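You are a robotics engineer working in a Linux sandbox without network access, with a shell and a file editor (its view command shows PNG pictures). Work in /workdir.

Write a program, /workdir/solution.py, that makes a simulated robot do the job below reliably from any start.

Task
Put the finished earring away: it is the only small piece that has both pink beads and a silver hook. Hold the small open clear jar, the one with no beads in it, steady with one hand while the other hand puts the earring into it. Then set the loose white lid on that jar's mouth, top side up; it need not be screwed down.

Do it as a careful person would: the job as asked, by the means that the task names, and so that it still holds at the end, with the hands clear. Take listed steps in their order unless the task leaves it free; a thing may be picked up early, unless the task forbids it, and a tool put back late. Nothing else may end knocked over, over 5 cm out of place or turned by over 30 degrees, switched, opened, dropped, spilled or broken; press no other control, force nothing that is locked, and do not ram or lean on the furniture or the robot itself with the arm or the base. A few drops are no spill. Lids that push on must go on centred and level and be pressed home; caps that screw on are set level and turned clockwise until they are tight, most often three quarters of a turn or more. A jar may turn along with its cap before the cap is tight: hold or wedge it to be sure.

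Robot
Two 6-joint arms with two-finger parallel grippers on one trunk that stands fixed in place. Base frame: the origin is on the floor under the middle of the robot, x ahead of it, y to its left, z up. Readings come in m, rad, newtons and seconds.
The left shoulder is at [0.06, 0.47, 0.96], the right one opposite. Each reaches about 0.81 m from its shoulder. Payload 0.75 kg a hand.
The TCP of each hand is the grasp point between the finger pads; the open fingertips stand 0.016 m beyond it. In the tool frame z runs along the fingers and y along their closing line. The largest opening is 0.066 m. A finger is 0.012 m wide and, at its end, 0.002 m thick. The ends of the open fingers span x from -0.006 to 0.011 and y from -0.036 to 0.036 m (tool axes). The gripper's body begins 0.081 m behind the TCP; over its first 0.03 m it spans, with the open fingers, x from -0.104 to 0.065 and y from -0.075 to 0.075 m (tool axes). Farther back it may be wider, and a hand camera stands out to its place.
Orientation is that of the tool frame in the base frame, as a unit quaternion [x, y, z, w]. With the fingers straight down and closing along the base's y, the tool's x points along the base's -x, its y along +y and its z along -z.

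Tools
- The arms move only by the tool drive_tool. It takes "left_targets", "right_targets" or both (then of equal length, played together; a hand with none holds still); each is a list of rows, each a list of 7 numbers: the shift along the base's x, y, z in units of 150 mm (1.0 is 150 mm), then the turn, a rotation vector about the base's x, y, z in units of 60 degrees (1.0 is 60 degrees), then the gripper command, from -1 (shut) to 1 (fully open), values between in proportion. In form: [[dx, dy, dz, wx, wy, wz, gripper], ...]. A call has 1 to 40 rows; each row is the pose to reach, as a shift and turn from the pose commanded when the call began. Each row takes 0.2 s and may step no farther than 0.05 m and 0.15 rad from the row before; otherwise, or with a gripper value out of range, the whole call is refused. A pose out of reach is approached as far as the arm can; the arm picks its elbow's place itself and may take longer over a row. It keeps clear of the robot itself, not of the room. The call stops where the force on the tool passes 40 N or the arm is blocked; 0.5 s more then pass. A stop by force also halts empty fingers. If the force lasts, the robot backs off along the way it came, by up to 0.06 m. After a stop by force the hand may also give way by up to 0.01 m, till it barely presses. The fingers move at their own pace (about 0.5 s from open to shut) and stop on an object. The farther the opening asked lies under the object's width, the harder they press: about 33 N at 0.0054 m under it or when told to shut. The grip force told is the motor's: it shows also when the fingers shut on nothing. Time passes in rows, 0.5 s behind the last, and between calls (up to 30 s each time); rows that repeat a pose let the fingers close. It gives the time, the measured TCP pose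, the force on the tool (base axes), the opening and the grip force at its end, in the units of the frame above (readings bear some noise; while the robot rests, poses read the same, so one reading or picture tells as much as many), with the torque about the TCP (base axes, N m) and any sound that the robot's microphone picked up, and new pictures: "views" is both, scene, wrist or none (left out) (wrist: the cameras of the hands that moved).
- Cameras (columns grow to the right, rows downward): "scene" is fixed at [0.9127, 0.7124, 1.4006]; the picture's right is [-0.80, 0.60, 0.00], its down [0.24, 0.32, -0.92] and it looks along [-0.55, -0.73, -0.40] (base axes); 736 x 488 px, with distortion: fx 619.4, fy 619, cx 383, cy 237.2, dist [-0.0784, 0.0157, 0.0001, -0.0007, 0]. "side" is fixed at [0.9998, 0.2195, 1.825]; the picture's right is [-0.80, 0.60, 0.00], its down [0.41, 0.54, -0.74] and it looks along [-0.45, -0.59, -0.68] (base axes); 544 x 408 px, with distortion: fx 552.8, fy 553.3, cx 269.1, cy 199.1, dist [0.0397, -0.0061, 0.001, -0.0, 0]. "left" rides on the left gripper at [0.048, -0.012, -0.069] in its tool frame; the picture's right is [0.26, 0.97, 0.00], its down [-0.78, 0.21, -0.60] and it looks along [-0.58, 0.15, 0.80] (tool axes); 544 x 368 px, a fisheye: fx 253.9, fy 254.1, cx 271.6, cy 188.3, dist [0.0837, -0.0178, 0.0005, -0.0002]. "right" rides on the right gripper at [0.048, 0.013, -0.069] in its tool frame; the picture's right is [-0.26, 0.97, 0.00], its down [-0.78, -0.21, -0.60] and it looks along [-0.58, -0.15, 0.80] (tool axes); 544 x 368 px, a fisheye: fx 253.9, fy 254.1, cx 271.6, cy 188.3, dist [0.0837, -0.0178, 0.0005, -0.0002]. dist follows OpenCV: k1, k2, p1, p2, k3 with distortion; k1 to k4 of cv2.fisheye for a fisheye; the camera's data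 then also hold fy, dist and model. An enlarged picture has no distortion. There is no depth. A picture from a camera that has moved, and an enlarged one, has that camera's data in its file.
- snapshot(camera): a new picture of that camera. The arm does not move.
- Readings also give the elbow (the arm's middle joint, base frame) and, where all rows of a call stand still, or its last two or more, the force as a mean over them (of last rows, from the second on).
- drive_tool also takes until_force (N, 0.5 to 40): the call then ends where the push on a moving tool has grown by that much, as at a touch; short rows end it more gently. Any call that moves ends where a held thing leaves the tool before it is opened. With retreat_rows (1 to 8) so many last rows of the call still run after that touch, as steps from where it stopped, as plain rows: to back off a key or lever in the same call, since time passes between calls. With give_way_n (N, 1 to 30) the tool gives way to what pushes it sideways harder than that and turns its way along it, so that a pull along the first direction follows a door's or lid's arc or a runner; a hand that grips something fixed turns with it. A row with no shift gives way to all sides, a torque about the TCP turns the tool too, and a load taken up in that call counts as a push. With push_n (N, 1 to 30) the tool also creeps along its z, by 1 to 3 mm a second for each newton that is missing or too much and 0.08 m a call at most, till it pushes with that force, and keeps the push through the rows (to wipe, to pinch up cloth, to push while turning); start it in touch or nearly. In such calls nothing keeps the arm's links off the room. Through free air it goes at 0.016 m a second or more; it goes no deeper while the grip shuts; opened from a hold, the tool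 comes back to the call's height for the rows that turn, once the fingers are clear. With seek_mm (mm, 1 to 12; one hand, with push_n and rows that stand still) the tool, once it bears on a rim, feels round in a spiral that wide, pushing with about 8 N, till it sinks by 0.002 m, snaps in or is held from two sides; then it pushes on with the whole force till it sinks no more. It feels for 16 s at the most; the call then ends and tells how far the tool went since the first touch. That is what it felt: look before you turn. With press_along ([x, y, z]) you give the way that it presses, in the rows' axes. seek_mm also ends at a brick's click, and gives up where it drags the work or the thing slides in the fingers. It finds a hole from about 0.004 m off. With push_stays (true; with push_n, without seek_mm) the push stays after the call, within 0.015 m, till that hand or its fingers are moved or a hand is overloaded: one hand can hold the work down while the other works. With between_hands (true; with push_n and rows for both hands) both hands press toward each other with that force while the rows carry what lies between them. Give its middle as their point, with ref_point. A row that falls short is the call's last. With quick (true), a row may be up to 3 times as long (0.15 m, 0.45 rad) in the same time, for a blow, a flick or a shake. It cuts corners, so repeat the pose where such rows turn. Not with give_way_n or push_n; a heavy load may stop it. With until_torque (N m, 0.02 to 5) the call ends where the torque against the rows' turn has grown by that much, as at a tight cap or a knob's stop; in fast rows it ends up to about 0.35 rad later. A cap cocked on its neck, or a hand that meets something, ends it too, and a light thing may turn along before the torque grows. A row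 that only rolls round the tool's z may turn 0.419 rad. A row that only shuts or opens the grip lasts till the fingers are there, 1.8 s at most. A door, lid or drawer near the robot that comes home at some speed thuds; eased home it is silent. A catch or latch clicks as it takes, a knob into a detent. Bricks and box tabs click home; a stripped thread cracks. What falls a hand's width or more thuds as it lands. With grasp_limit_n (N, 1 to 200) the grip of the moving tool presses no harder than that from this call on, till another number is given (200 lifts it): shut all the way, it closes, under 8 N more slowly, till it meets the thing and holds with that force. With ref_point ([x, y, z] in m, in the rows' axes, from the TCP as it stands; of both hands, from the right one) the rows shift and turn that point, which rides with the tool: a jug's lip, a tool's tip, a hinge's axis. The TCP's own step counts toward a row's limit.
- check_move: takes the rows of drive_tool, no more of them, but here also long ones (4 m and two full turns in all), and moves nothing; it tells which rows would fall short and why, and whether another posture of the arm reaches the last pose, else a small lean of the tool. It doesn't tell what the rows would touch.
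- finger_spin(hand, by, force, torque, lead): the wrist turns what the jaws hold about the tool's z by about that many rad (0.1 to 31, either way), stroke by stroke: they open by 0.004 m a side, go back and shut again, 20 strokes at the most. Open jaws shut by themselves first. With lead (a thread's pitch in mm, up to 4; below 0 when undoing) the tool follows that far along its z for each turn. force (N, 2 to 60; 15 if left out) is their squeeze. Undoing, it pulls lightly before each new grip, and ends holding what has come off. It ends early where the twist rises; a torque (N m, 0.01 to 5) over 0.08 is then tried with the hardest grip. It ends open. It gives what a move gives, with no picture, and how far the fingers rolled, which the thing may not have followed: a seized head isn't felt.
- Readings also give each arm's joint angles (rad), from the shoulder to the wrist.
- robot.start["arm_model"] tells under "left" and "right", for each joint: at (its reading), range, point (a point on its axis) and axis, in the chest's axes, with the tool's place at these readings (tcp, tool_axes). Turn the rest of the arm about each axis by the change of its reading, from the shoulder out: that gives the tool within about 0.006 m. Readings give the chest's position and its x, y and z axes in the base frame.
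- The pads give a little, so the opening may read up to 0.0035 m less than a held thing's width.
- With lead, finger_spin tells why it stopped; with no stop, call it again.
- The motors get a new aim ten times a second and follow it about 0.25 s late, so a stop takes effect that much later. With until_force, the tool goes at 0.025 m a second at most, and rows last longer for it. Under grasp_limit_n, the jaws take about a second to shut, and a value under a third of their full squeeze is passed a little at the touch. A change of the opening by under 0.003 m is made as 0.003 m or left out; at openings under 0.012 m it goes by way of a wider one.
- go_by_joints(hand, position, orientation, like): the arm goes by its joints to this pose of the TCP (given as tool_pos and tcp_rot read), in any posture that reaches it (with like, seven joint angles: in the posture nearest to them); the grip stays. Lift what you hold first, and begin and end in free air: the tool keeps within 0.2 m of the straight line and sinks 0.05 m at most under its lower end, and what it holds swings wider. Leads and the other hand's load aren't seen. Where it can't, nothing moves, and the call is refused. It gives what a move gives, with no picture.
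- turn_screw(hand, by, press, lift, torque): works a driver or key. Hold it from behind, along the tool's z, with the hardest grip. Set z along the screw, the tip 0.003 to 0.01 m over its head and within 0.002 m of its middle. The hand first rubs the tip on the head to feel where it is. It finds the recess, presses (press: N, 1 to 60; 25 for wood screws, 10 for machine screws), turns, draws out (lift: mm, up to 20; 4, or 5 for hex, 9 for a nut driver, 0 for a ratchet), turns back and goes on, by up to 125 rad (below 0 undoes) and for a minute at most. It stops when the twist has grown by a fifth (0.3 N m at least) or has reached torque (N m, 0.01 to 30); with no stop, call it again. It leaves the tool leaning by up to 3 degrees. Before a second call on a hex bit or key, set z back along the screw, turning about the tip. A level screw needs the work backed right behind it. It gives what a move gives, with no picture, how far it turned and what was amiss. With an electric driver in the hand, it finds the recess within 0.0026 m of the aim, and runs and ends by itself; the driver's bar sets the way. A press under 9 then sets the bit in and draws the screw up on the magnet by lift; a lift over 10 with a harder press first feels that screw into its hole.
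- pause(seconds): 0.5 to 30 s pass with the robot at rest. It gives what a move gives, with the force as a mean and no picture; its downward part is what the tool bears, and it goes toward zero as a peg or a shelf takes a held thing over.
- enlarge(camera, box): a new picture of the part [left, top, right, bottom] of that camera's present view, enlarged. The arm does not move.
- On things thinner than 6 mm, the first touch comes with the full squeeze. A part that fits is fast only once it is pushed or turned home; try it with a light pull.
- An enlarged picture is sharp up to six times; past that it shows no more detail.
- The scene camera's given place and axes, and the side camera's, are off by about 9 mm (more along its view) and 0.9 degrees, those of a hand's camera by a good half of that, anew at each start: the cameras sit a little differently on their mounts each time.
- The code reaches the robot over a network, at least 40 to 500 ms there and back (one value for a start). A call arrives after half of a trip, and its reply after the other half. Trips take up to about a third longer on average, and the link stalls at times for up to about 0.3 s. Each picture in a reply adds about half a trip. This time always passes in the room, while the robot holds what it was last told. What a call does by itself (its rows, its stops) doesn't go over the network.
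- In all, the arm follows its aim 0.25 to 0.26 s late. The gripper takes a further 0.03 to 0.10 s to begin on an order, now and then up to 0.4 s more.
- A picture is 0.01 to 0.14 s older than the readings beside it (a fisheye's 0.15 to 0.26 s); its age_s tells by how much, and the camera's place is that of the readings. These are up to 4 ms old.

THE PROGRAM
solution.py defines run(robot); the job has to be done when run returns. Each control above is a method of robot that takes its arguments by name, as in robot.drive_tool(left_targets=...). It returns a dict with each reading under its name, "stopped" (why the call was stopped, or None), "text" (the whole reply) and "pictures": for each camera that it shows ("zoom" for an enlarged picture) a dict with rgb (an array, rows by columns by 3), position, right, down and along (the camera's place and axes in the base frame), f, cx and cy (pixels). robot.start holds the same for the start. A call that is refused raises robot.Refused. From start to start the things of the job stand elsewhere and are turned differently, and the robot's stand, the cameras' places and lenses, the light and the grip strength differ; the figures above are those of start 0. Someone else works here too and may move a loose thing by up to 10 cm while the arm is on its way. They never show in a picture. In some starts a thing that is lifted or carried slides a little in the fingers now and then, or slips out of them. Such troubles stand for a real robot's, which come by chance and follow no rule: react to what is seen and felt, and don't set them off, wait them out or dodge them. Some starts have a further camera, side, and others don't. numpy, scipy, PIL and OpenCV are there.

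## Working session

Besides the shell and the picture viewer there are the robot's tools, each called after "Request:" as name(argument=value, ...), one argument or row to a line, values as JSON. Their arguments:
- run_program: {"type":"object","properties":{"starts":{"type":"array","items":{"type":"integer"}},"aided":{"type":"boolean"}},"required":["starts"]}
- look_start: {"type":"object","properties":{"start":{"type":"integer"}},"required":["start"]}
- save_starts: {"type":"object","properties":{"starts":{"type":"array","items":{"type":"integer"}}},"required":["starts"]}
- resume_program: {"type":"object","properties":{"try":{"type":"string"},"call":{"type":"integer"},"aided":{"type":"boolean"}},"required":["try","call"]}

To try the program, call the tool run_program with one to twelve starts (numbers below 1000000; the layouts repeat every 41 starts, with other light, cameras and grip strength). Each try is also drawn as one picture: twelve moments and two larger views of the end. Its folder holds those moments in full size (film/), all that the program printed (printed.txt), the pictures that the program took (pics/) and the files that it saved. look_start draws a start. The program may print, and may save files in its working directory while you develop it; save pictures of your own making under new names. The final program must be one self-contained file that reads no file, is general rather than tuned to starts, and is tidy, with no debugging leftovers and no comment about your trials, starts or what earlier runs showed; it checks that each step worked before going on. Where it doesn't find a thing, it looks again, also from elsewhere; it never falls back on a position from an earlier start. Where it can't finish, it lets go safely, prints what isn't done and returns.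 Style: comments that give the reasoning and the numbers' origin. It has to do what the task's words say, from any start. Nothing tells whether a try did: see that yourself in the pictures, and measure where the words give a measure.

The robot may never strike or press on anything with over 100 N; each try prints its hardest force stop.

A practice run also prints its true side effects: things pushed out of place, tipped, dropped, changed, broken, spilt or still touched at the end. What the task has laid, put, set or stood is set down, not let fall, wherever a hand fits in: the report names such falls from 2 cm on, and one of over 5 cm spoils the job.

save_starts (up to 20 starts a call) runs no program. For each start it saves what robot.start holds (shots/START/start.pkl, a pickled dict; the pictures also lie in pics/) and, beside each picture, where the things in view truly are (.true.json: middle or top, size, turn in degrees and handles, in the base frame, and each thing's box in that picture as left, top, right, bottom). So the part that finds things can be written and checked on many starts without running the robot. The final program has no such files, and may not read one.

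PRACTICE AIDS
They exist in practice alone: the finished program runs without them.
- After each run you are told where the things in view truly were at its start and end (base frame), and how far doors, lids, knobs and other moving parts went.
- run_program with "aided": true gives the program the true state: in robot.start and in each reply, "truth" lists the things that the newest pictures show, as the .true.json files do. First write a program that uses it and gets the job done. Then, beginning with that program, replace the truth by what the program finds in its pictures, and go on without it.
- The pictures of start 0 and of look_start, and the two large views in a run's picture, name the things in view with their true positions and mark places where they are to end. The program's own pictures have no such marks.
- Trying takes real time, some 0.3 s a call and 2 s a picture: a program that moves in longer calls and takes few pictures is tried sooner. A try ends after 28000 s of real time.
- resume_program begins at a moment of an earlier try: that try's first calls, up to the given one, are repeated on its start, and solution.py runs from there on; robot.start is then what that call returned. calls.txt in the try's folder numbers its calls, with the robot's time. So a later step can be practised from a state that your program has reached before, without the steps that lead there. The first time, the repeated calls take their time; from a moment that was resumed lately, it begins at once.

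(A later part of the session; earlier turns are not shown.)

View /workdir/runs/063_start323/film.png

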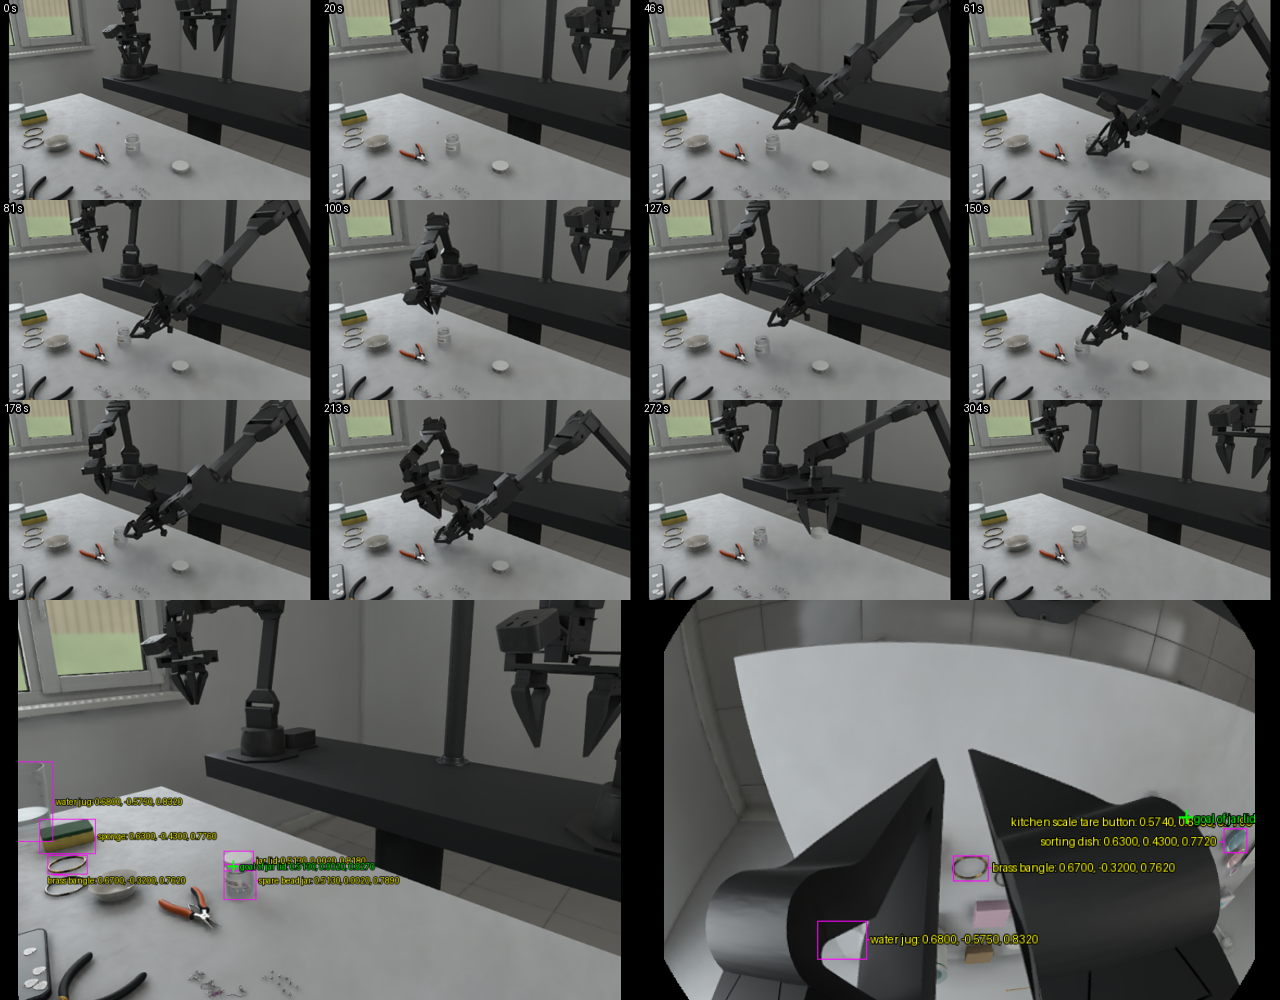

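Request:
run_program(
  starts=[326,327,328,329,330,331,332,333,334],
)

```text
start 326: the program ran to its end; ended at 279 s after 113 calls; force stops 0; side effects: none; picture: runs/064_start326/film.png
truly, at the start (base frame, m): spare bead jar middle [0.378, -0.084, 0.789], turned 100.0 degrees; bead earring middle [0.314, -0.146, 0.761], turned 26.0 degrees; jar lid middle [0.38, 0.12, 0.766], turned -90.0 degrees; bead drop middle [0.323, -0.159, 0.763], turned to -60.6 degrees (shut -125.0, open 125.0); round-nose pliers handle middle [0.482, -0.105, 0.766], turned to -0.0 degrees (shut 0.0, open 15.0); round-nose pliers middle [0.507, -0.102, 0.766], turned -90.0 degrees; ear hook middle [0.543, 0.155, 0.761], turned -35.0 degrees; sorting dish middle [0.55, -0.25, 0.772], turned -90.0 degrees; head pin middle [0.555, 0.216, 0.761], turned -161.0 degrees; sorting dish middle [0.53, 0.33, 0.772], turned -90.0 degrees; steel bangle middle [0.6, -0.335, 0.762], turned -90.0 degrees; heart charm middle [0.7, -0.172, 0.77], turned 20.0 degrees; heart charm middle [0.703, -0.122, 0.77], turned 25.0 degrees; flat-nose pliers handle middle [0.684, -0.025, 0.764], turned to -0.0 degrees (shut 0.0, open 24.0); flat-nose pliers middle [0.689, -0.064, 0.765], turned -90.0 degrees; heart charm middle [0.71, -0.091, 0.77], turned -172.0 degrees
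truly, at the end (base frame, m): spare bead jar middle [0.452, -0.048, 0.789], turned 96.0 degrees; bead earring middle [0.448, -0.042, 0.765], turned -92.0 degrees; jar lid middle [0.452, -0.048, 0.818], turned -99.0 degrees; sorting dish middle [0.53, 0.33, 0.772], turned -90.0 degrees; kitchen scale tare button middle [0.474, 0.565, 0.779], slid to -0.0 (shut 0.0, open 0.002); sponge middle [0.53, -0.53, 0.776]; brass bangle middle [0.57, -0.42, 0.762], turned -90.0 degrees; sorting dish middle [0.55, -0.25, 0.772], turned -90.0 degrees; head pin middle [0.526, 0.213, 0.761], turned 169.0 degrees; head pin middle [0.531, 0.213, 0.761], turned 174.0 degrees; head pin middle [0.535, 0.216, 0.761], turned 178.0 degrees; sorting dish middle [0.61, 0.42, 0.772], turned -90.0 degrees; head pin middle [0.539, 0.213, 0.761], turned -178.0 degrees; head pin middle [0.543, 0.214, 0.761], turned -174.0 degrees; head pin middle [0.547, 0.213, 0.761], turned -169.0 degrees; steel bangle middle [0.6, -0.335, 0.762], turned -90.0 degrees
truly, parts that move: bead drop turns from -125 (shut) to 125 (open) degrees: -60.6 at the start, -125 to -11.5 on the way, -124.9 at the end; round-nose pliers handle turns from 0 (shut) to 15 (open) degrees: -0 at the start, -0 to -0 on the way, -0 at the end; flat-nose pliers handle turns from 0 (shut) to 24 (open) degrees: -0 at the start, -0 to -0 on the way, -0 at the end; kitchen scale tare button slides from 0 (shut) to 2 (open) mm: -0 at the start, -0 to -0 on the way, -0 at the end; hook eye turns from 0 (shut) to 70 (open) degrees: -0 at the start, -0 to -0 on the way, -0 at the end; hook eye turns from 0 (shut) to 70 (open) degrees: -0 at the start, -0 to -0 on the way, -0 at the end; hook eye turns from 0 (shut) to 70 (open) degrees: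 -0 at the start, -0 to -0 on the way, -0 at the end; hook eye turns from 0 (shut) to 70 (open) degrees: -0 at the start, -0 to -0 on the way, -0 at the end
stow_earring: the jar is not where it was

start 327: the program ran to its end; ended at 230 s after 102 calls; force stops 0; side effects: none; picture: runs/064_start327/film.png
truly, at the start (base frame, m): spare bead jar middle [0.314, 0.026, 0.789], turned -107.0 degrees; jar lid middle [0.43, 0.17, 0.766], turned -90.0 degrees; bead drop middle [0.455, -0.061, 0.763], turned to -60.6 degrees (shut -125.0, open 125.0); round-nose pliers handle middle [0.532, -0.055, 0.766], turned to -0.0 degrees (shut 0.0, open 15.0); round-nose pliers middle [0.557, -0.052, 0.766], turned -90.0 degrees; sorting dish middle [0.6, -0.2, 0.772], turned -90.0 degrees; steel bangle middle [0.65, -0.285, 0.762], turned -90.0 degrees; ear hook middle [0.621, 0.069, 0.761], turned 9.0 degrees
truly, at the end (base frame, m): spare bead jar middle [0.308, -0.067, 0.789], turned -107.0 degrees; bead earring middle [0.305, -0.061, 0.765], turned -123.0 degrees; jar lid middle [0.308, -0.067, 0.818], turned -68.0 degrees; sorting dish middle [0.58, 0.38, 0.772], turned -90.0 degrees; sponge middle [0.58, -0.48, 0.776]; kitchen scale tare button middle [0.524, 0.615, 0.779], slid to -0.0 (shut 0.0, open 0.002); head pin middle [0.576, 0.263, 0.761], turned 169.0 degrees; brass bangle middle [0.62, -0.37, 0.762], turned -90.0 degrees; sorting dish middle [0.6, -0.2, 0.772], turned -90.0 degrees; bead drop middle [0.298, -0.056, 0.767], turned to -122.8 degrees (shut -125.0, open 125.0); water jug middle [0.63, -0.625, 0.832], turned -70.0 degrees; steel bangle middle [0.65, -0.285, 0.762], turned -90.0 degrees; sorting dish middle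 [0.66, 0.47, 0.772], turned -90.0 degrees
truly, parts that move: bead drop turns from -125 (shut) to 125 (open) degrees: -60.6 at the start, -122.8 to -14.6 on the way, -122.8 at the end; round-nose pliers handle turns from 0 (shut) to 15 (open) degrees: -0 at the start, -0 to -0 on the way, -0 at the end; flat-nose pliers handle turns from 0 (shut) to 24 (open) degrees: -0 at the start, -0 to -0 on the way, -0 at the end; kitchen scale tare button slides from 0 (shut) to 2 (open) mm: -0 at the start, -0 to -0 on the way, -0 at the end
stow_earring: the jar is not where it was

start 328: the program ran to its end; ended at 383 s after 146 calls; force stops 0; side effects: none; picture: runs/064_start328/film.png
truly, at the start (base frame, m): spare bead jar middle [0.465, -0.595, 0.789], turned -135.0 degrees; jar lid middle [0.637, -0.537, 0.766], turned -135.0 degrees
truly, at the end (base frame, m): spare bead jar middle [0.476, -0.587, 0.789], turned -138.0 degrees; bead earring middle [0.475, -0.58, 0.765], turned 39.0 degrees; jar lid middle [0.476, -0.587, 0.818], turned -142.0 degrees; bead drop middle [0.468, -0.574, 0.767], turned to -114.8 degrees (shut -125.0, open 125.0)
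truly, parts that move: round-nose pliers handle turns from 0 (shut) to 15 (open) degrees: -0 at the start, -0 to -0 on the way, -0 at the end; flat-nose pliers handle turns from 0 (shut) to 24 (open) degrees: -0 at the start, -0 to -0 on the way, -0 at the end; bead drop turns from -125 (shut) to 125 (open) degrees: -60.6 at the start, -125 to 10.1 on the way, -114.8 at the end; hook eye turns from 0 (shut) to 70 (open) degrees: -0 at the start, -0 to -0 on the way, -0 at the end

start 329: the program ran to its end; ended at 227 s after 96 calls; force stops 0; side effects: none; picture: runs/064_start329/film.png
truly, at the start (base frame, m): spare bead jar middle [0.401, -0.109, 0.789], turned -35.0 degrees; bead earring middle [0.504, -0.204, 0.761], turned -105.0 degrees; jar lid middle [0.48, 0.12, 0.766], turned -90.0 degrees; bead drop middle [0.488, -0.202, 0.763], turned to -60.6 degrees (shut -125.0, open 125.0); round-nose pliers handle middle [0.582, -0.105, 0.766], turned to -0.0 degrees (shut 0.0, open 15.0); round-nose pliers middle [0.607, -0.102, 0.766], turned -90.0 degrees; sorting dish middle [0.65, -0.25, 0.772], turned -90.0 degrees; bead link middle [0.672, 0.063, 0.763], turned 66.0 degrees; steel bangle middle [0.7, -0.335, 0.762], turned -90.0 degrees
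truly, at the end (base frame, m): spare bead jar middle [0.411, -0.11, 0.789], turned -36.0 degrees; jar lid middle [0.411, -0.11, 0.818], turned -39.0 degrees; bead drop middle [0.411, -0.114, 0.767], turned to -125.0 degrees (shut -125.0, open 125.0); kitchen scale tare button middle [0.574, 0.565, 0.779], slid to -0.0 (shut 0.0, open 0.002); sorting dish middle [0.63, 0.33, 0.772], turned -90.0 degrees; sponge middle [0.63, -0.53, 0.776]; brass bangle middle [0.67, -0.42, 0.762], turned -90.0 degrees; sorting dish middle [0.65, -0.25, 0.772], turned -90.0 degrees
truly, parts that move: bead drop turns from -125 (shut) to 125 (open) degrees: -60.6 at the start, -125 to -12.9 on the way, -125 at the end; round-nose pliers handle turns from 0 (shut) to 15 (open) degrees: -0 at the start, -0 to -0 on the way, -0 at the end; flat-nose pliers handle turns from 0 (shut) to 24 (open) degrees: -0 at the start, -0 to -0 on the way, -0 at the end; kitchen scale tare button slides from 0 (shut) to 2 (open) mm: -0 at the start, -0 to -0 on the way, -0 at the end

start 330: the program ran to its end; ended at 236 s after 103 calls; force stops 0; side effects: none; picture: runs/064_start330/film.png
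truly, at the start (base frame, m): spare bead jar middle [0.467, -0.026, 0.789], turned -57.0 degrees; bead earring middle [0.513, -0.198, 0.761], turned 139.0 degrees; jar lid middle [0.43, 0.17, 0.766], turned -90.0 degrees; bead drop middle [0.521, -0.184, 0.763], turned to -60.6 degrees (shut -125.0, open 125.0); round-nose pliers handle middle [0.532, -0.055, 0.766], turned to -0.0 degrees (shut 0.0, open 15.0); bead link middle [0.622, 0.113, 0.763], turned 66.0 degrees; round-nose pliers middle [0.557, -0.052, 0.766], turned -90.0 degrees; sorting dish middle [0.6, -0.2, 0.772], turned -90.0 degrees; sorting dish middle [0.58, 0.38, 0.772], turned -90.0 degrees; bead link middle [0.678, 0.159, 0.763], turned 145.0 degrees; bead link middle [0.681, 0.145, 0.763], turned 101.0 degrees; bead link middle [0.686, 0.136, 0.763], turned 51.0 degrees
truly, at the end (base frame, m): spare bead jar middle [0.462, -0.032, 0.789], turned -55.0 degrees; bead earring middle [0.456, -0.033, 0.765], turned -133.0 degrees; jar lid middle [0.462, -0.032, 0.818], turned -59.0 degrees; sorting dish middle [0.58, 0.38, 0.772], turned -90.0 degrees; sponge middle [0.58, -0.48, 0.776]; kitchen scale tare button middle [0.524, 0.615, 0.779], slid to -0.0 (shut 0.0, open 0.002); brass bangle middle [0.62, -0.37, 0.762], turned -90.0 degrees; head pin middle [0.601, 0.265, 0.761], turned -165.0 degrees; sorting dish middle [0.6, -0.2, 0.772], turned -90.0 degrees; sorting dish middle [0.66, 0.47, 0.772], turned -90.0 degrees; water jug middle [0.63, -0.625, 0.832], turned -70.0 degrees; steel bangle middle [0.65, -0.285, 0.762], turned -90.0 degrees
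truly, parts that move: bead drop turns from -125 (shut) to 125 (open) degrees: -60.6 at the start, -124.9 to -13.9 on the way, -124.9 at the end; round-nose pliers handle turns from 0 (shut) to 15 (open) degrees: -0 at the start, -0 to -0 on the way, -0 at the end; flat-nose pliers handle turns from 0 (shut) to 24 (open) degrees: -0 at the start, -0 to -0 on the way, -0 at the end; kitchen scale tare button slides from 0 (shut) to 2 (open) mm: -0 at the start, -0 to -0 on the way, -0 at the end; hook eye turns from 0 (shut) to 70 (open) degrees: -0 at the start, -0 to -0 on the way, -0 at the end

start 331: the program ran to its end; ended at 216 s after 95 calls; force stops 0; side effects: none; picture: runs/064_start331/film.png
truly, at the start (base frame, m): spare bead jar middle [0.442, -0.079, 0.789], turned 125.0 degrees; bead earring middle [0.407, -0.151, 0.761], turned 1.0 degrees; jar lid middle [0.38, 0.12, 0.766], turned -90.0 degrees; round-nose pliers handle middle [0.482, -0.105, 0.766], turned to -0.0 degrees (shut 0.0, open 15.0); round-nose pliers middle [0.507, -0.102, 0.766], turned -90.0 degrees; bead drop middle [0.41, -0.166, 0.763], turned to -60.6 degrees (shut -125.0, open 125.0); sorting dish middle [0.53, 0.33, 0.772], turned -90.0 degrees; sorting dish middle [0.55, -0.25, 0.772], turned -90.0 degrees; flat-nose pliers handle middle [0.684, -0.025, 0.764], turned to -0.0 degrees (shut 0.0, open 24.0)
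truly, at the end (base frame, m): spare bead jar middle [0.45, -0.084, 0.789], turned 126.0 degrees; bead earring middle [0.446, -0.088, 0.765], turned 139.0 degrees; jar lid middle [0.45, -0.084, 0.818], turned -100.0 degrees; sorting dish middle [0.53, 0.33, 0.772], turned -90.0 degrees; kitchen scale tare button middle [0.474, 0.565, 0.779], slid to -0.0 (shut 0.0, open 0.002); sponge middle [0.53, -0.53, 0.776]; brass bangle middle [0.57, -0.42, 0.762], turned -90.0 degrees; sorting dish middle [0.55, -0.25, 0.772], turned -90.0 degrees; head pin middle [0.531, 0.213, 0.761], turned 174.0 degrees; sorting dish middle [0.61, 0.42, 0.772], turned -90.0 degrees; steel bangle middle [0.6, -0.335, 0.762], turned -90.0 degrees; kitchen scale middle [0.56, 0.62, 0.769], turned -90.0 degrees; bead drop middle [0.441, -0.095, 0.767], turned to -120.1 degrees (shut -125.0, open 125.0); water jug middle [0.58, -0.675, 0.832], turned -70.0 degrees; kinked eye pin middle [0.579, 0.188, 0.76], turned -10.0 degrees; round-nose pliers handle middle [0.482, -0.105, 0.766], turned to -0.0 degrees (shut 0.0, open 15.0)
truly, parts that move: round-nose pliers handle turns from 0 (shut) to 15 (open) degrees: -0 at the start, -0 to -0 on the way, -0 at the end; bead drop turns from -125 (shut) to 125 (open) degrees: -60.6 at the start, -120.2 to -9.4 on the way, -120.1 at the end; flat-nose pliers handle turns from 0 (shut) to 24 (open) degrees: -0 at the start, -0 to -0 on the way, -0 at the end; kitchen scale tare button slides from 0 (shut) to 2 (open) mm: -0 at the start, -0 to -0 on the way, -0 at the end; hook eye turns from 0 (shut) to 70 (open) degrees: -0 at the start, -0 to -0 on the way, -0 at the end

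start 332: the program ran to its end; ended at 206 s after 96 calls; force stops 0; side effects: none; picture: runs/064_start332/film.png
truly, at the start (base frame, m): spare bead jar middle [0.348, -0.017, 0.789], turned -85.0 degrees; bead earring middle [0.41, -0.003, 0.761], turned 180.0 degrees; jar lid middle [0.38, 0.22, 0.766], turned -90.0 degrees; bead drop middle [0.408, 0.013, 0.763], turned to -60.6 degrees (shut -125.0, open 125.0); round-nose pliers handle middle [0.482, -0.005, 0.766], turned to -0.0 degrees (shut 0.0, open 15.0); round-nose pliers middle [0.507, -0.002, 0.766], turned -90.0 degrees; sorting dish middle [0.55, -0.15, 0.772], turned -90.0 degrees; ear hook middle [0.555, 0.176, 0.761], turned -29.0 degrees; ear hook middle [0.543, 0.255, 0.761], turned -35.0 degrees; steel bangle middle [0.6, -0.235, 0.762], turned -90.0 degrees; bead link middle [0.572, 0.163, 0.763], turned 66.0 degrees; ear hook middle [0.583, 0.237, 0.761], turned -151.0 degrees; brass bangle middle [0.57, -0.32, 0.762], turned -90.0 degrees; ear hook middle [0.587, 0.241, 0.761], turned -1.0 degrees; sponge middle [0.53, -0.43, 0.776]; sorting dish middle [0.53, 0.43, 0.772], turned -90.0 degrees
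truly, at the end (base frame, m): spare bead jar middle [0.358, -0.012, 0.789], turned -87.0 degrees; bead earring middle [0.363, -0.011, 0.765], turned -96.0 degrees; jar lid middle [0.358, -0.012, 0.818], turned -161.0 degrees; sponge middle [0.53, -0.43, 0.776]; sorting dish middle [0.53, 0.43, 0.772], turned -90.0 degrees; brass bangle middle [0.57, -0.32, 0.762], turned -90.0 degrees; ear hook middle [0.543, 0.255, 0.761], turned -35.0 degrees; water jug middle [0.58, -0.575, 0.832], turned -70.0 degrees; ear hook middle [0.583, 0.237, 0.761], turned -151.0 degrees; ear hook middle [0.587, 0.241, 0.761], turned -1.0 degrees; sorting dish middle [0.61, 0.52, 0.772], turned -90.0 degrees; steel bangle middle [0.6, -0.235, 0.762], turned -90.0 degrees; sorting dish middle [0.55, -0.15, 0.772], turned -90.0 degrees; ear hook middle [0.555, 0.176, 0.761], turned -29.0 degrees; bead link middle [0.572, 0.163, 0.763], turned 66.0 degrees
truly, parts that move: bead drop turns from -125 (shut) to 125 (open) degrees: -60.6 at the start, -123.9 to -6.7 on the way, -123.5 at the end; round-nose pliers handle turns from 0 (shut) to 15 (open) degrees: -0 at the start, -0 to -0 on the way, -0 at the end; flat-nose pliers handle turns from 0 (shut) to 24 (open) degrees: -0 at the start, -0 to -0 on the way, -0 at the end

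start 333: the program ran to its end; ended at 241 s after 112 calls; force stops 0; side effects: none; picture: runs/064_start333/film.png
truly, at the start (base frame, m): spare bead jar middle [0.479, 0.096, 0.789], turned -142.0 degrees; bead earring middle [0.439, -0.156, 0.761], turned -146.0 degrees; jar lid middle [0.53, 0.17, 0.766], turned -90.0 degrees; bead drop middle [0.428, -0.144, 0.763], turned to -60.6 degrees (shut -125.0, open 125.0); round-nose pliers handle middle [0.632, -0.055, 0.766], turned to -0.0 degrees (shut 0.0, open 15.0); round-nose pliers middle [0.657, -0.052, 0.766], turned -90.0 degrees
truly, at the end (base frame, m): spare bead jar middle [0.444, 0.061, 0.789], turned -144.0 degrees; bead earring middle [0.439, 0.058, 0.765], turned 84.0 degrees; jar lid middle [0.444, 0.061, 0.818], turned -107.0 degrees; sorting dish middle [0.68, 0.38, 0.772], turned -90.0 degrees; bead drop middle [0.431, 0.058, 0.767], turned to -123.9 degrees (shut -125.0, open 125.0); sponge middle [0.68, -0.48, 0.776]; kitchen scale tare button middle [0.624, 0.615, 0.779], slid to -0.0 (shut 0.0, open 0.002)
truly, parts that move: bead drop turns from -125 (shut) to 125 (open) degrees: -60.6 at the start, -123.9 to -14.7 on the way, -123.9 at the end; round-nose pliers handle turns from 0 (shut) to 15 (open) degrees: -0 at the start, -0 to -0 on the way, -0 at the end; kitchen scale tare button slides from 0 (shut) to 2 (open) mm: -0 at the start, -0 to -0 on the way, -0 at the end; pin end turns from 0 (shut) to 85 (open) degrees: -0 at the start, -0 to -0 on the way, -0 at the end

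start 334: the program ran to its end; ended at 218 s after 97 calls; force stops 0; side effects: none; picture: runs/064_start334/film.png
truly, at the start (base frame, m): spare bead jar middle [0.381, 0.073, 0.789], turned 116.0 degrees; bead earring middle [0.386, -0.083, 0.761], turned -149.0 degrees; jar lid middle [0.38, 0.17, 0.766], turned -90.0 degrees; bead drop middle [0.375, -0.07, 0.763], turned to -60.6 degrees (shut -125.0, open 125.0); round-nose pliers handle middle [0.482, -0.055, 0.766], turned to -0.0 degrees (shut 0.0, open 15.0); round-nose pliers middle [0.507, -0.051, 0.766], turned -90.0 degrees; sorting dish middle [0.55, -0.2, 0.772], turned -90.0 degrees; steel bangle middle [0.6, -0.285, 0.762], turned -90.0 degrees; bead link middle [0.572, 0.113, 0.763], turned 66.0 degrees; brass bangle middle [0.57, -0.37, 0.762], turned -90.0 degrees; heart charm middle [0.7, -0.122, 0.77], turned 20.0 degrees; heart charm middle [0.703, -0.072, 0.77], turned 25.0 degrees; flat-nose pliers middle [0.689, -0.014, 0.765], turned -90.0 degrees; flat-nose pliers handle middle [0.684, 0.025, 0.764], turned to -0.0 degrees (shut 0.0, open 24.0)
truly, at the end (base frame, m): spare bead jar middle [0.389, 0.076, 0.789], turned 116.0 degrees; bead earring middle [0.385, 0.074, 0.765], turned 110.0 degrees; jar lid middle [0.389, 0.076, 0.818], turned -50.0 degrees; sorting dish middle [0.53, 0.38, 0.772], turned -90.0 degrees; sponge middle [0.53, -0.48, 0.776]; brass bangle middle [0.57, -0.37, 0.762], turned -90.0 degrees; sorting dish middle [0.61, 0.47, 0.772], turned -90.0 degrees; sorting dish middle [0.55, -0.2, 0.772], turned -90.0 degrees; steel bangle middle [0.6, -0.285, 0.762], turned -90.0 degrees; water jug middle [0.58, -0.625, 0.832], turned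 -70.0 degrees; bead drop middle [0.377, 0.07, 0.767], turned to -123.8 degrees (shut -125.0, open 125.0); kitchen scale middle [0.56, 0.67, 0.769], turned -90.0 degrees; round-nose pliers handle middle [0.482, -0.055, 0.766], turned to -0.0 degrees (shut 0.0, open 15.0)
truly, parts that move: bead drop turns from -125 (shut) to 125 (open) degrees: -60.6 at the start, -124 to -14.9 on the way, -123.8 at the end; round-nose pliers handle turns from 0 (shut) to 15 (open) degrees: -0 at the start, -0 to -0 on the way, -0 at the end; flat-nose pliers handle turns from 0 (shut) to 24 (open) degrees: -0 at the start, -0 to -0 on the way, -0 at the end; hook eye turns from 0 (shut) to 70 (open) degrees: -0 at the start, -0 to -0 on the way, -0 at the end; hook eye turns from 0 (shut) to 70 (open) degrees: -0 at the start, -0 to -0 on the way, -0 at the end; hook eye turns from 0 (shut) to 70 (open) degrees: -0 at the start, -0 to -0 on the way, -0 at the end; hook eye turns from 0 (shut) to 70 (open) degrees: -0 at the start, -0 to -0 on the way, -0 at the end; hook eye turns from 0 (shut) to 70 (open) degrees: -0 at the start, -0 to -0 on the way, -0 at the end
```

Request:
run_program(
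  starts=[335,336,337,338,339,340,341,342],
)

```text
start 335: the program ran to its end; ended at 224 s after 94 calls; force stops 0; side effects: none; picture: runs/065_start335/film.png
truly, at the start (base frame, m): spare bead jar middle [0.342, 0.024, 0.789], turned 150.0 degrees; bead earring middle [0.281, -0.094, 0.761], turned 158.0 degrees; jar lid middle [0.38, 0.17, 0.766], turned -90.0 degrees; bead drop middle [0.284, -0.079, 0.763], turned to -60.6 degrees (shut -125.0, open 125.0); round-nose pliers handle middle [0.482, -0.055, 0.766], turned to -0.0 degrees (shut 0.0, open 15.0); round-nose pliers middle [0.507, -0.051, 0.766], turned -90.0 degrees; sorting dish middle [0.55, -0.2, 0.772], turned -90.0 degrees; head pin middle [0.526, 0.263, 0.761], turned 169.0 degrees; steel bangle middle [0.6, -0.285, 0.762], turned -90.0 degrees; heart charm middle [0.7, -0.122, 0.77], turned 20.0 degrees; heart charm middle [0.703, -0.072, 0.77], turned 25.0 degrees; flat-nose pliers handle middle [0.684, 0.025, 0.764], turned to -0.0 degrees (shut 0.0, open 24.0); flat-nose pliers middle [0.689, -0.014, 0.765], turned -90.0 degrees; brass bangle middle [0.57, -0.37, 0.762], turned -90.0 degrees; heart charm middle [0.71, -0.041, 0.77], turned -172.0 degrees; sorting dish middle [0.53, 0.38, 0.772], turned -90.0 degrees
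truly, at the end (base frame, m): spare bead jar middle [0.352, 0.028, 0.789], turned 151.0 degrees; bead earring middle [0.346, 0.026, 0.765], turned 113.0 degrees; jar lid middle [0.352, 0.028, 0.818], turned -62.0 degrees; sorting dish middle [0.53, 0.38, 0.772], turned -90.0 degrees; sponge middle [0.53, -0.48, 0.776]; head pin middle [0.526, 0.263, 0.761], turned 169.0 degrees; brass bangle middle [0.57, -0.37, 0.762], turned -90.0 degrees; kitchen scale tare button middle [0.474, 0.615, 0.779], slid to -0.0 (shut 0.0, open 0.002); sorting dish middle [0.55, -0.2, 0.772], turned -90.0 degrees; sorting dish middle [0.61, 0.47, 0.772], turned -90.0 degrees; steel bangle middle [0.6, -0.285, 0.762], turned -90.0 degrees; water jug middle [0.58, -0.625, 0.832], turned -70.0 degrees; kitchen scale middle [0.56, 0.67, 0.769], turned -90.0 degrees; round-nose pliers handle middle [0.482, -0.055, 0.766], turned to -0.0 degrees (shut 0.0, open 15.0)
truly, parts that move: bead drop turns from -125 (shut) to 125 (open) degrees: -60.6 at the start, -123 to -16 on the way, -123 at the end; round-nose pliers handle turns from 0 (shut) to 15 (open) degrees: -0 at the start, -0 to -0 on the way, -0 at the end; flat-nose pliers handle turns from 0 (shut) to 24 (open) degrees: -0 at the start, -0 to -0 on the way, -0 at the end; kitchen scale tare button slides from 0 (shut) to 2 (open) mm: -0 at the start, -0 to -0 on the way, -0 at the end

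start 336: the program ran to its end; ended at 199 s after 102 calls; force stops 0; side effects: none; picture: runs/065_start336/film.png
truly, at the start (base frame, m): spare bead jar middle [0.319, -0.076, 0.789], turned -57.0 degrees; bead earring middle [0.485, -0.119, 0.761], turned 128.0 degrees; jar lid middle [0.43, 0.07, 0.766], turned -90.0 degrees; head pin middle [0.568, 0.164, 0.761], turned 160.0 degrees; ear hook middle [0.593, 0.105, 0.761], turned -35.0 degrees; head pin middle [0.581, 0.163, 0.761], turned 174.0 degrees; round-nose pliers handle middle [0.532, -0.155, 0.766], turned to -0.0 degrees (shut 0.0, open 15.0); bead drop middle [0.496, -0.107, 0.763], turned to -60.6 degrees (shut -125.0, open 125.0); ear hook middle [0.605, 0.026, 0.761], turned -29.0 degrees; round-nose pliers middle [0.557, -0.152, 0.766], turned -90.0 degrees; ear hook middle [0.633, 0.087, 0.761], turned -151.0 degrees; bead link middle [0.622, 0.013, 0.763], turned 66.0 degrees; ear hook middle [0.637, 0.091, 0.761], turned -1.0 degrees; ear hook middle [0.621, 0.0, 0.761], turned -5.0 degrees; sorting dish middle [0.6, -0.3, 0.772], turned -90.0 degrees; sorting dish middle [0.58, 0.28, 0.772], turned -90.0 degrees
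truly, at the end (base frame, m): spare bead jar middle [0.313, -0.08, 0.789], turned -56.0 degrees; bead earring middle [0.309, -0.077, 0.765], turned -114.0 degrees; jar lid middle [0.313, -0.08, 0.818], turned -85.0 degrees; kitchen scale tare button middle [0.524, 0.515, 0.779], slid to -0.0 (shut 0.0, open 0.002); sorting dish middle [0.58, 0.28, 0.772], turned -90.0 degrees; sorting dish middle [0.6, -0.3, 0.772], turned -90.0 degrees; brass bangle middle [0.62, -0.47, 0.762], turned -90.0 degrees; sponge middle [0.58, -0.58, 0.776]; round-nose pliers handle middle [0.532, -0.155, 0.766], turned to -0.0 degrees (shut 0.0, open 15.0); bead drop middle [0.302, -0.073, 0.767], turned to -124.6 degrees (shut -125.0, open 125.0); steel bangle middle [0.65, -0.385, 0.762], turned -90.0 degrees; round-nose pliers middle [0.557, -0.152, 0.766], turned -90.0 degrees; kitchen scale middle [0.61, 0.57, 0.769], turned -90.0 degrees; sorting dish middle [0.66, 0.37, 0.772], turned -90.0 degrees; head pin middle [0.568, 0.164, 0.761], turned 160.0 degrees; head pin middle [0.581, 0.163, 0.761], turned 174.0 degrees
truly, parts that move: round-nose pliers handle turns from 0 (shut) to 15 (open) degrees: -0 at the start, -0 to -0 on the way, -0 at the end; bead drop turns from -125 (shut) to 125 (open) degrees: -60.6 at the start, -124.6 to -11.8 on the way, -124.6 at the end; flat-nose pliers handle turns from 0 (shut) to 24 (open) degrees: -0 at the start, -0 to -0 on the way, -0 at the end; kitchen scale tare button slides from 0 (shut) to 2 (open) mm: -0 at the start, -0 to -0 on the way, -0 at the end

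start 337: the program ran to its end; ended at 247 s after 104 calls; force stops 0; side effects: none; picture: runs/065_start337/film.png
truly, at the start (base frame, m): spare bead jar middle [0.358, 0.065, 0.789], turned 154.0 degrees; bead earring middle [0.272, -0.096, 0.761], turned 47.0 degrees; jar lid middle [0.38, 0.17, 0.766], turned -90.0 degrees; bead drop middle [0.286, -0.105, 0.763], turned to -60.6 degrees (shut -125.0, open 125.0); round-nose pliers handle middle [0.482, -0.055, 0.766], turned to -0.0 degrees (shut 0.0, open 15.0); ear hook middle [0.543, 0.205, 0.761], turned -35.0 degrees; ear hook middle [0.555, 0.126, 0.761], turned -29.0 degrees; round-nose pliers middle [0.507, -0.052, 0.766], turned -90.0 degrees; bead link middle [0.572, 0.113, 0.763], turned 66.0 degrees; ear hook middle [0.571, 0.1, 0.761], turned -5.0 degrees; ear hook middle [0.583, 0.187, 0.761], turned -151.0 degrees; ear hook middle [0.57, 0.095, 0.761], turned -92.0 degrees; ear hook middle [0.587, 0.191, 0.761], turned -1.0 degrees; ear hook middle [0.571, 0.069, 0.761], turned 9.0 degrees; ear hook middle [0.57, 0.069, 0.761], turned -166.0 degrees; sorting dish middle [0.53, 0.38, 0.772], turned -90.0 degrees
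truly, at the end (base frame, m): spare bead jar middle [0.368, 0.069, 0.789], turned 150.0 degrees; bead earring middle [0.364, 0.064, 0.765], turned 109.0 degrees; jar lid middle [0.368, 0.069, 0.818], turned -58.0 degrees; sorting dish middle [0.53, 0.38, 0.772], turned -90.0 degrees; sponge middle [0.53, -0.48, 0.776]; head pin middle [0.531, 0.263, 0.761], turned 174.0 degrees; brass bangle middle [0.57, -0.37, 0.762], turned -90.0 degrees; kitchen scale tare button middle [0.474, 0.615, 0.779], slid to -0.0 (shut 0.0, open 0.002); head pin middle [0.551, 0.265, 0.761], turned -165.0 degrees; sorting dish middle [0.55, -0.2, 0.772], turned -90.0 degrees; ear hook middle [0.543, 0.205, 0.761], turned -35.0 degrees; sorting dish middle [0.61, 0.47, 0.772], turned -90.0 degrees; steel bangle middle [0.6, -0.285, 0.762], turned -90.0 degrees; water jug middle [0.58, -0.625, 0.832], turned -70.0 degrees; ear hook middle [0.587, 0.191, 0.761], turned -1.0 degrees; ear hook middle [0.583, 0.187, 0.761], turned -151.0 degrees
truly, parts that move: bead drop turns from -125 (shut) to 125 (open) degrees: -60.6 at the start, -124.6 to -12.8 on the way, -124.6 at the end; round-nose pliers handle turns from 0 (shut) to 15 (open) degrees: -0 at the start, -0 to -0 on the way, -0 at the end; resin lamp key slides from 0 (shut) to 2 (open) mm: -0 at the start, -0 to -0 on the way, -0 at the end; kitchen scale tare button slides from 0 (shut) to 2 (open) mm: -0 at the start, -0 to -0 on the way, -0 at the end; hook eye turns from 0 (shut) to 70 (open) degrees: -0 at the start, -0 to -0 on the way, -0 at the end; hook eye turns from 0 (shut) to 70 (open) degrees: -0 at the start, -0 to -0 on the way, -0 at the end; hook eye turns from 0 (shut) to 70 (open) degrees: -0 at the start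, -0 to -0 on the way, -0 at the end

start 338: the program ran to its end; ended at 266 s after 120 calls; force stops 0; side effects: none; picture: runs/065_start338/film.png
truly, at the start (base frame, m): spare bead jar middle [0.451, -0.116, 0.789], turned -101.0 degrees; jar lid middle [0.48, 0.12, 0.766], turned -90.0 degrees; bead drop middle [0.513, -0.215, 0.763], turned to -60.6 degrees (shut -125.0, open 125.0); sorting dish middle [0.65, -0.25, 0.772], turned -90.0 degrees; round-nose pliers handle middle [0.582, -0.105, 0.766], turned to -0.0 degrees (shut 0.0, open 15.0); round-nose pliers middle [0.607, -0.102, 0.766], turned -90.0 degrees; brass bangle middle [0.67, -0.42, 0.762], turned -90.0 degrees; steel bangle middle [0.7, -0.335, 0.762], turned -90.0 degrees; sponge middle [0.63, -0.53, 0.776]
truly, at the end (base frame, m): spare bead jar middle [0.428, -0.058, 0.789], turned -97.0 degrees; bead earring middle [0.424, -0.06, 0.765], turned 138.0 degrees; jar lid middle [0.428, -0.058, 0.818], turned -150.0 degrees; kitchen scale tare button middle [0.574, 0.565, 0.779], slid to -0.0 (shut 0.0, open 0.002); sorting dish middle [0.63, 0.33, 0.772], turned -90.0 degrees; sponge middle [0.63, -0.53, 0.776]; bead drop middle [0.418, -0.068, 0.767], turned to -111.5 degrees (shut -125.0, open 125.0); brass bangle middle [0.67, -0.42, 0.762], turned -90.0 degrees; sorting dish middle [0.65, -0.25, 0.772], turned -90.0 degrees
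truly, parts that move: bead drop turns from -125 (shut) to 125 (open) degrees: -60.6 at the start, -111.5 to -10 on the way, -111.5 at the end; round-nose pliers handle turns from 0 (shut) to 15 (open) degrees: -0 at the start, -0 to -0 on the way, -0 at the end; flat-nose pliers handle turns from 0 (shut) to 24 (open) degrees: -0 at the start, -0 to -0 on the way, -0 at the end; kitchen scale tare button slides from 0 (shut) to 2 (open) mm: -0 at the start, -0 to -0 on the way, -0 at the end

start 339: the program ran to its end; ended at 248 s after 99 calls; force stops 0; side effects: none; picture: runs/065_start339/film.png
truly, at the start (base frame, m): spare bead jar middle [0.315, 0.05, 0.789], turned 26.0 degrees; bead earring middle [0.366, -0.065, 0.761], turned -53.0 degrees; jar lid middle [0.38, 0.12, 0.766], turned -90.0 degrees; bead drop middle [0.354, -0.077, 0.763], turned to -60.6 degrees (shut -125.0, open 125.0); round-nose pliers handle middle [0.482, -0.105, 0.766], turned to -0.0 degrees (shut 0.0, open 15.0); round-nose pliers middle [0.507, -0.101, 0.766], turned -90.0 degrees; ear hook middle [0.571, 0.02, 0.761], turned 9.0 degrees; sorting dish middle [0.55, -0.25, 0.772], turned -90.0 degrees; ear hook middle [0.57, 0.019, 0.761], turned -166.0 degrees; ear hook middle [0.57, 0.045, 0.761], turned -92.0 degrees; ear hook middle [0.571, 0.05, 0.761], turned -5.0 degrees; ear hook middle [0.555, 0.076, 0.761], turned -29.0 degrees; bead link middle [0.572, 0.063, 0.763], turned 66.0 degrees; flat-nose pliers handle middle [0.684, -0.025, 0.764], turned to -0.0 degrees (shut 0.0, open 24.0); flat-nose pliers middle [0.689, -0.064, 0.765], turned -90.0 degrees; steel bangle middle [0.6, -0.335, 0.762], turned -90.0 degrees
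truly, at the end (base frame, m): spare bead jar middle [0.263, 0.083, 0.789], turned 24.0 degrees; bead earring middle [0.259, 0.078, 0.765], turned 102.0 degrees; jar lid middle [0.263, 0.083, 0.818], turned -133.0 degrees; sorting dish middle [0.53, 0.33, 0.772], turned -90.0 degrees; sponge middle [0.53, -0.53, 0.776]; brass bangle middle [0.57, -0.42, 0.762], turned -90.0 degrees; sorting dish middle [0.55, -0.25, 0.772], turned -90.0 degrees; sorting dish middle [0.61, 0.42, 0.772], turned -90.0 degrees; steel bangle middle [0.6, -0.335, 0.762], turned -90.0 degrees; round-nose pliers handle middle [0.482, -0.105, 0.766], turned to -0.0 degrees (shut 0.0, open 15.0); kitchen scale middle [0.56, 0.62, 0.769], turned -90.0 degrees; bead drop middle [0.251, 0.075, 0.767], turned to -121.4 degrees (shut -125.0, open 125.0); round-nose pliers middle [0.507, -0.101, 0.766], turned -90.0 degrees; water jug middle [0.58, -0.675, 0.832], turned -70.0 degrees
truly, parts that move: bead drop turns from -125 (shut) to 125 (open) degrees: -60.6 at the start, -123.7 to -12.5 on the way, -121.4 at the end; round-nose pliers handle turns from 0 (shut) to 15 (open) degrees: -0 at the start, -0 to -0 on the way, -0 at the end; flat-nose pliers handle turns from 0 (shut) to 24 (open) degrees: -0 at the start, -0 to -0 on the way, -0 at the end

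start 340: the program ran to its end; ended at 206 s after 99 calls; force stops 0; side effects: none; picture: runs/065_start340/film.png
truly, at the start (base frame, m): spare bead jar middle [0.354, 0.037, 0.789], turned 52.0 degrees; bead earring middle [0.332, -0.059, 0.761], turned 173.0 degrees; jar lid middle [0.38, 0.12, 0.766], turned -90.0 degrees; bead drop middle [0.331, -0.043, 0.763], turned to -60.6 degrees (shut -125.0, open 125.0); bead link middle [0.572, 0.063, 0.763], turned 66.0 degrees; ear hook middle [0.571, 0.05, 0.761], turned -5.0 degrees; ear hook middle [0.57, 0.045, 0.761], turned -92.0 degrees; ear hook middle [0.571, 0.02, 0.761], turned 9.0 degrees; ear hook middle [0.57, 0.019, 0.761], turned -166.0 degrees; round-nose pliers handle middle [0.482, -0.105, 0.766], turned to -0.0 degrees (shut 0.0, open 15.0); sorting dish middle [0.53, 0.33, 0.772], turned -90.0 degrees; round-nose pliers middle [0.507, -0.101, 0.766], turned -90.0 degrees; bead link middle [0.628, 0.109, 0.763], turned 145.0 degrees; bead link middle [0.631, 0.096, 0.763], turned 101.0 degrees; bead link middle [0.636, 0.086, 0.763], turned 51.0 degrees; bead link middle [0.643, 0.095, 0.764], turned 117.0 degrees
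truly, at the end (base frame, m): spare bead jar middle [0.427, 0.061, 0.789], turned 50.0 degrees; bead earring middle [0.422, 0.057, 0.765], turned 68.0 degrees; jar lid middle [0.427, 0.061, 0.818], turned -54.0 degrees; sorting dish middle [0.53, 0.33, 0.772], turned -90.0 degrees; kitchen scale tare button middle [0.474, 0.565, 0.779], slid to -0.0 (shut 0.0, open 0.002); sponge middle [0.53, -0.53, 0.776]; brass bangle middle [0.57, -0.42, 0.762], turned -90.0 degrees; sorting dish middle [0.55, -0.25, 0.772], turned -90.0 degrees; steel bangle middle [0.6, -0.335, 0.762], turned -90.0 degrees; sorting dish middle [0.61, 0.42, 0.772], turned -90.0 degrees; kitchen scale middle [0.56, 0.62, 0.769], turned -90.0 degrees; round-nose pliers handle middle [0.482, -0.105, 0.766], turned to -0.0 degrees (shut 0.0, open 15.0); water jug middle [0.58, -0.675, 0.832], turned -70.0 degrees; round-nose pliers middle [0.507, -0.101, 0.766], turned -90.0 degrees; spacer bead middle [0.501, 0.103, 0.762], turned -39.0 degrees; bead drop middle [0.414, 0.059, 0.767], turned to -125.0 degrees (shut -125.0, open 125.0)
truly, parts that move: bead drop turns from -125 (shut) to 125 (open) degrees: -60.6 at the start, -125 to -14 on the way, -125 at the end; round-nose pliers handle turns from 0 (shut) to 15 (open) degrees: -0 at the start, -0 to -0 on the way, -0 at the end; kitchen scale tare button slides from 0 (shut) to 2 (open) mm: -0 at the start, -0 to -0 on the way, -0 at the end; hook eye turns from 0 (shut) to 70 (open) degrees: -0 at the start, -0 to -0 on the way, -0 at the end; hook eye turns from 0 (shut) to 70 (open) degrees: -0 at the start, -0 to -0 on the way, -0 at the end; hook eye turns from 0 (shut) to 70 (open) degrees: -0 at the start, -0 to -0 on the way, -0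 at the end; hook eye turns from 0 (shut) to 70 (open) degrees: -0 at the start, -0 to -0 on the way, -0 at the end; hook eye turns from 0 (shut) to 70 (open) degrees: -0 at the start, -0 to -0 on the way, -0 at the end

start 341: the program ran to its end; ended at 225 s after 118 calls; force stops 0; side effects: none; picture: runs/065_start341/film.png
truly, at the start (base frame, m): spare bead jar middle [0.418, -0.059, 0.789], turned 63.0 degrees; bead earring middle [0.434, -0.178, 0.761], turned 148.0 degrees; jar lid middle [0.43, 0.17, 0.766], turned -90.0 degrees; bead drop middle [0.44, -0.163, 0.763], turned to -60.6 degrees (shut -125.0, open 125.0); round-nose pliers handle middle [0.532, -0.055, 0.766], turned to -0.0 degrees (shut 0.0, open 15.0); round-nose pliers middle [0.557, -0.051, 0.766], turned -90.0 degrees; sorting dish middle [0.6, -0.2, 0.772], turned -90.0 degrees; sorting dish middle [0.58, 0.38, 0.772], turned -90.0 degrees
truly, at the end (base frame, m): spare bead jar middle [0.426, -0.058, 0.789], turned 61.0 degrees; bead earring middle [0.421, -0.06, 0.765], turned 63.0 degrees; jar lid middle [0.426, -0.058, 0.818], turned -70.0 degrees; sorting dish middle [0.58, 0.38, 0.772], turned -90.0 degrees; sponge middle [0.58, -0.48, 0.776]; kitchen scale tare button middle [0.524, 0.615, 0.779], slid to -0.0 (shut 0.0, open 0.002); brass bangle middle [0.62, -0.37, 0.762], turned -90.0 degrees; sorting dish middle [0.6, -0.2, 0.772], turned -90.0 degrees; bead drop middle [0.413, -0.058, 0.767], turned to -125.0 degrees (shut -125.0, open 125.0); water jug middle [0.63, -0.625, 0.832], turned -70.0 degrees; steel bangle middle [0.65, -0.285, 0.762], turned -90.0 degrees; sorting dish middle [0.66, 0.47, 0.772], turned -90.0 degrees
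truly, parts that move: bead drop turns from -125 (shut) to 125 (open) degrees: -60.6 at the start, -125 to -12.9 on the way, -125 at the end; round-nose pliers handle turns from 0 (shut) to 15 (open) degrees: -0 at the start, -0 to -0 on the way, -0 at the end; flat-nose pliers handle turns from 0 (shut) to 24 (open) degrees: -0 at the start, -0 to -0 on the way, -0 at the end; kitchen scale tare button slides from 0 (shut) to 2 (open) mm: -0 at the start, -0 to -0 on the way, -0 at the end
stow_earring: the right hand was stopped: stopped in row 3 (right hand): the held thing left the tool; the commanded pose is now the measured one

start 342: the program ran to its end; ended at 208 s after 100 calls; force stops 0; side effects: none; picture: runs/065_start342/film.png
truly, at the start (base frame, m): spare bead jar middle [0.427, -0.083, 0.789], turned 16.0 degrees; jar lid middle [0.43, 0.17, 0.766], turned -90.0 degrees; bead drop middle [0.389, -0.226, 0.763], turned to -60.6 degrees (shut -125.0, open 125.0); round-nose pliers handle middle [0.532, -0.055, 0.766], turned to -0.0 degrees (shut 0.0, open 15.0); sorting dish middle [0.6, -0.2, 0.772], turned -90.0 degrees; round-nose pliers middle [0.557, -0.052, 0.766], turned -90.0 degrees; steel bangle middle [0.65, -0.285, 0.762], turned -90.0 degrees; brass bangle middle [0.62, -0.37, 0.762], turned -90.0 degrees; sponge middle [0.58, -0.48, 0.776]; ear hook middle [0.605, 0.126, 0.761], turned -29.0 degrees; ear hook middle [0.62, 0.069, 0.761], turned -166.0 degrees; heart charm middle [0.75, -0.122, 0.77], turned 20.0 degrees; ear hook middle [0.593, 0.205, 0.761], turned -35.0 degrees; ear hook middle [0.62, 0.095, 0.761], turned -92.0 degrees; bead link middle [0.622, 0.113, 0.763], turned 66.0 degrees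; heart charm middle [0.753, -0.072, 0.77], turned 25.0 degrees
truly, at the end (base frame, m): spare bead jar middle [0.438, -0.078, 0.789], turned 16.0 degrees; bead earring middle [0.436, -0.084, 0.765], turned 102.0 degrees; jar lid middle [0.438, -0.078, 0.818], turned -33.0 degrees; sorting dish middle [0.58, 0.38, 0.772], turned -90.0 degrees; sponge middle [0.58, -0.48, 0.776]; brass bangle middle [0.62, -0.37, 0.762], turned -90.0 degrees; head pin middle [0.597, 0.263, 0.761], turned -169.0 degrees; bead drop middle [0.428, -0.087, 0.767], turned to -125.0 degrees (shut -125.0, open 125.0); sorting dish middle [0.6, -0.2, 0.772], turned -90.0 degrees; ear hook middle [0.593, 0.205, 0.761], turned -35.0 degrees; sorting dish middle [0.66, 0.47, 0.772], turned -90.0 degrees; water jug middle [0.63, -0.625, 0.832], turned -70.0 degrees; steel bangle middle [0.65, -0.285, 0.762], turned -90.0 degrees
truly, parts that move: bead drop turns from -125 (shut) to 125 (open) degrees: -60.6 at the start, -125 to -9.6 on the way, -125 at the end; round-nose pliers handle turns from 0 (shut) to 15 (open) degrees: -0 at the start, -0 to -0 on the way, -0 at the end; flat-nose pliers handle turns from 0 (shut) to 24 (open) degrees: -0 at the start, -0 to -0 on the way, -0 at the end
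```

```bash
cd /workdir && for d in runs/06[2-5]_start*; do if [ -s $d/printed.txt ]; then echo "$d: $(cat $d/printed.txt | cut -c1-150)"; fi; cmp -s $d/solution.py solution.py || echo "$d differs"; done; echo; ls -d runs/06[2-5]_start* | wc -l; echo; cut -c1-210 runs/065_start341/calls.txt | sed -n 1,75p; ls runs/065_start341/film
```

```text
runs/062_start310: stow_earring: the jar is not where it was
runs/063_start314: stow_earring: the jar is not where it was
runs/063_start318: stow_earring: the jar is not where it was
runs/063_start323: stow_earring: the jar is not where it was
runs/064_start326: stow_earring: the jar is not where it was
runs/064_start327: stow_earring: the jar is not where it was
runs/065_start341: stow_earring: the right hand was stopped: stopped in row 3 (right hand): the held thing left the tool; the commanded pose is now the measured one

41

1 7.8 s drive_tool
2 10.8 s drive_tool
3 10.8 s snapshot
4 12.9 s enlarge
5 18.2 s drive_tool
6 22.2 s drive_tool
7 22.3 s snapshot
8 23.8 s enlarge
9 26.4 s drive_tool
10 26.4 s snapshot
11 28.5 s enlarge
12 32.3 s drive_tool
13 32.5 s snapshot
14 34.6 s enlarge
15 38.2 s drive_tool
16 38.3 s enlarge
17 40.9 s drive_tool
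18 42.5 s drive_tool
19 42.6 s enlarge
20 44.5 s drive_tool
21 44.6 s enlarge
22 46.3 s drive_tool
23 47.9 s drive_tool
24 49.5 s drive_tool
25 50.5 s drive_tool
26 50.6 s enlarge
27 52.8 s drive_tool
28 54.4 s drive_tool
29 55.4 s drive_tool
30 56.4 s drive_tool
31 58.5 s drive_tool
32 60.9 s drive_tool
33 61.0 s snapshot
34 62.9 s enlarge
35 65.4 s drive_tool
36 65.5 s snapshot
37 67.5 s enlarge
38 71.5 s drive_tool
39 71.5 s snapshot
40 73.8 s enlarge
41 76.9 s drive_tool
42 77.0 s enlarge
43 79.3 s drive_tool
44 81.0 s drive_tool
45 81.0 s enlarge
46 83.4 s drive_tool
47 83.5 s enlarge
48 85.3 s drive_tool
49 86.9 s drive_tool
50 88.3 s drive_tool
51 89.9 s drive_tool
52 90.9 s drive_tool
53 91.0 s enlarge
54 93.3 s drive_tool
55 95.9 s drive_tool
56 98.8 s drive_tool
57 104.2 s drive_tool
58 104.3 s enlarge
59 107.7 s drive_tool
60 109.2 s drive_tool
61 109.3 s enlarge
62 113.0 s drive_tool
63 114.7 s drive_tool
64 116.3 s drive_tool
65 119.1 s drive_tool
66 119.2 s snapshot
67 123.7 s drive_tool
68 125.5 s drive_tool
69 125.5 s enlarge
70 129.2 s drive_tool
71 129.3 s enlarge
72 132.7 s drive_tool
73 134.2 s drive_tool
74 136.4 s drive_tool
75 138.7 s drive_tool
00_0s.png
01_18s.png
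02_32s.png
03_50s.png
04_68s.png
05_85s.png
06_96s.png
07_119s.png
08_140s.png
09_169s.png
10_190s.png
11_225s.png
```

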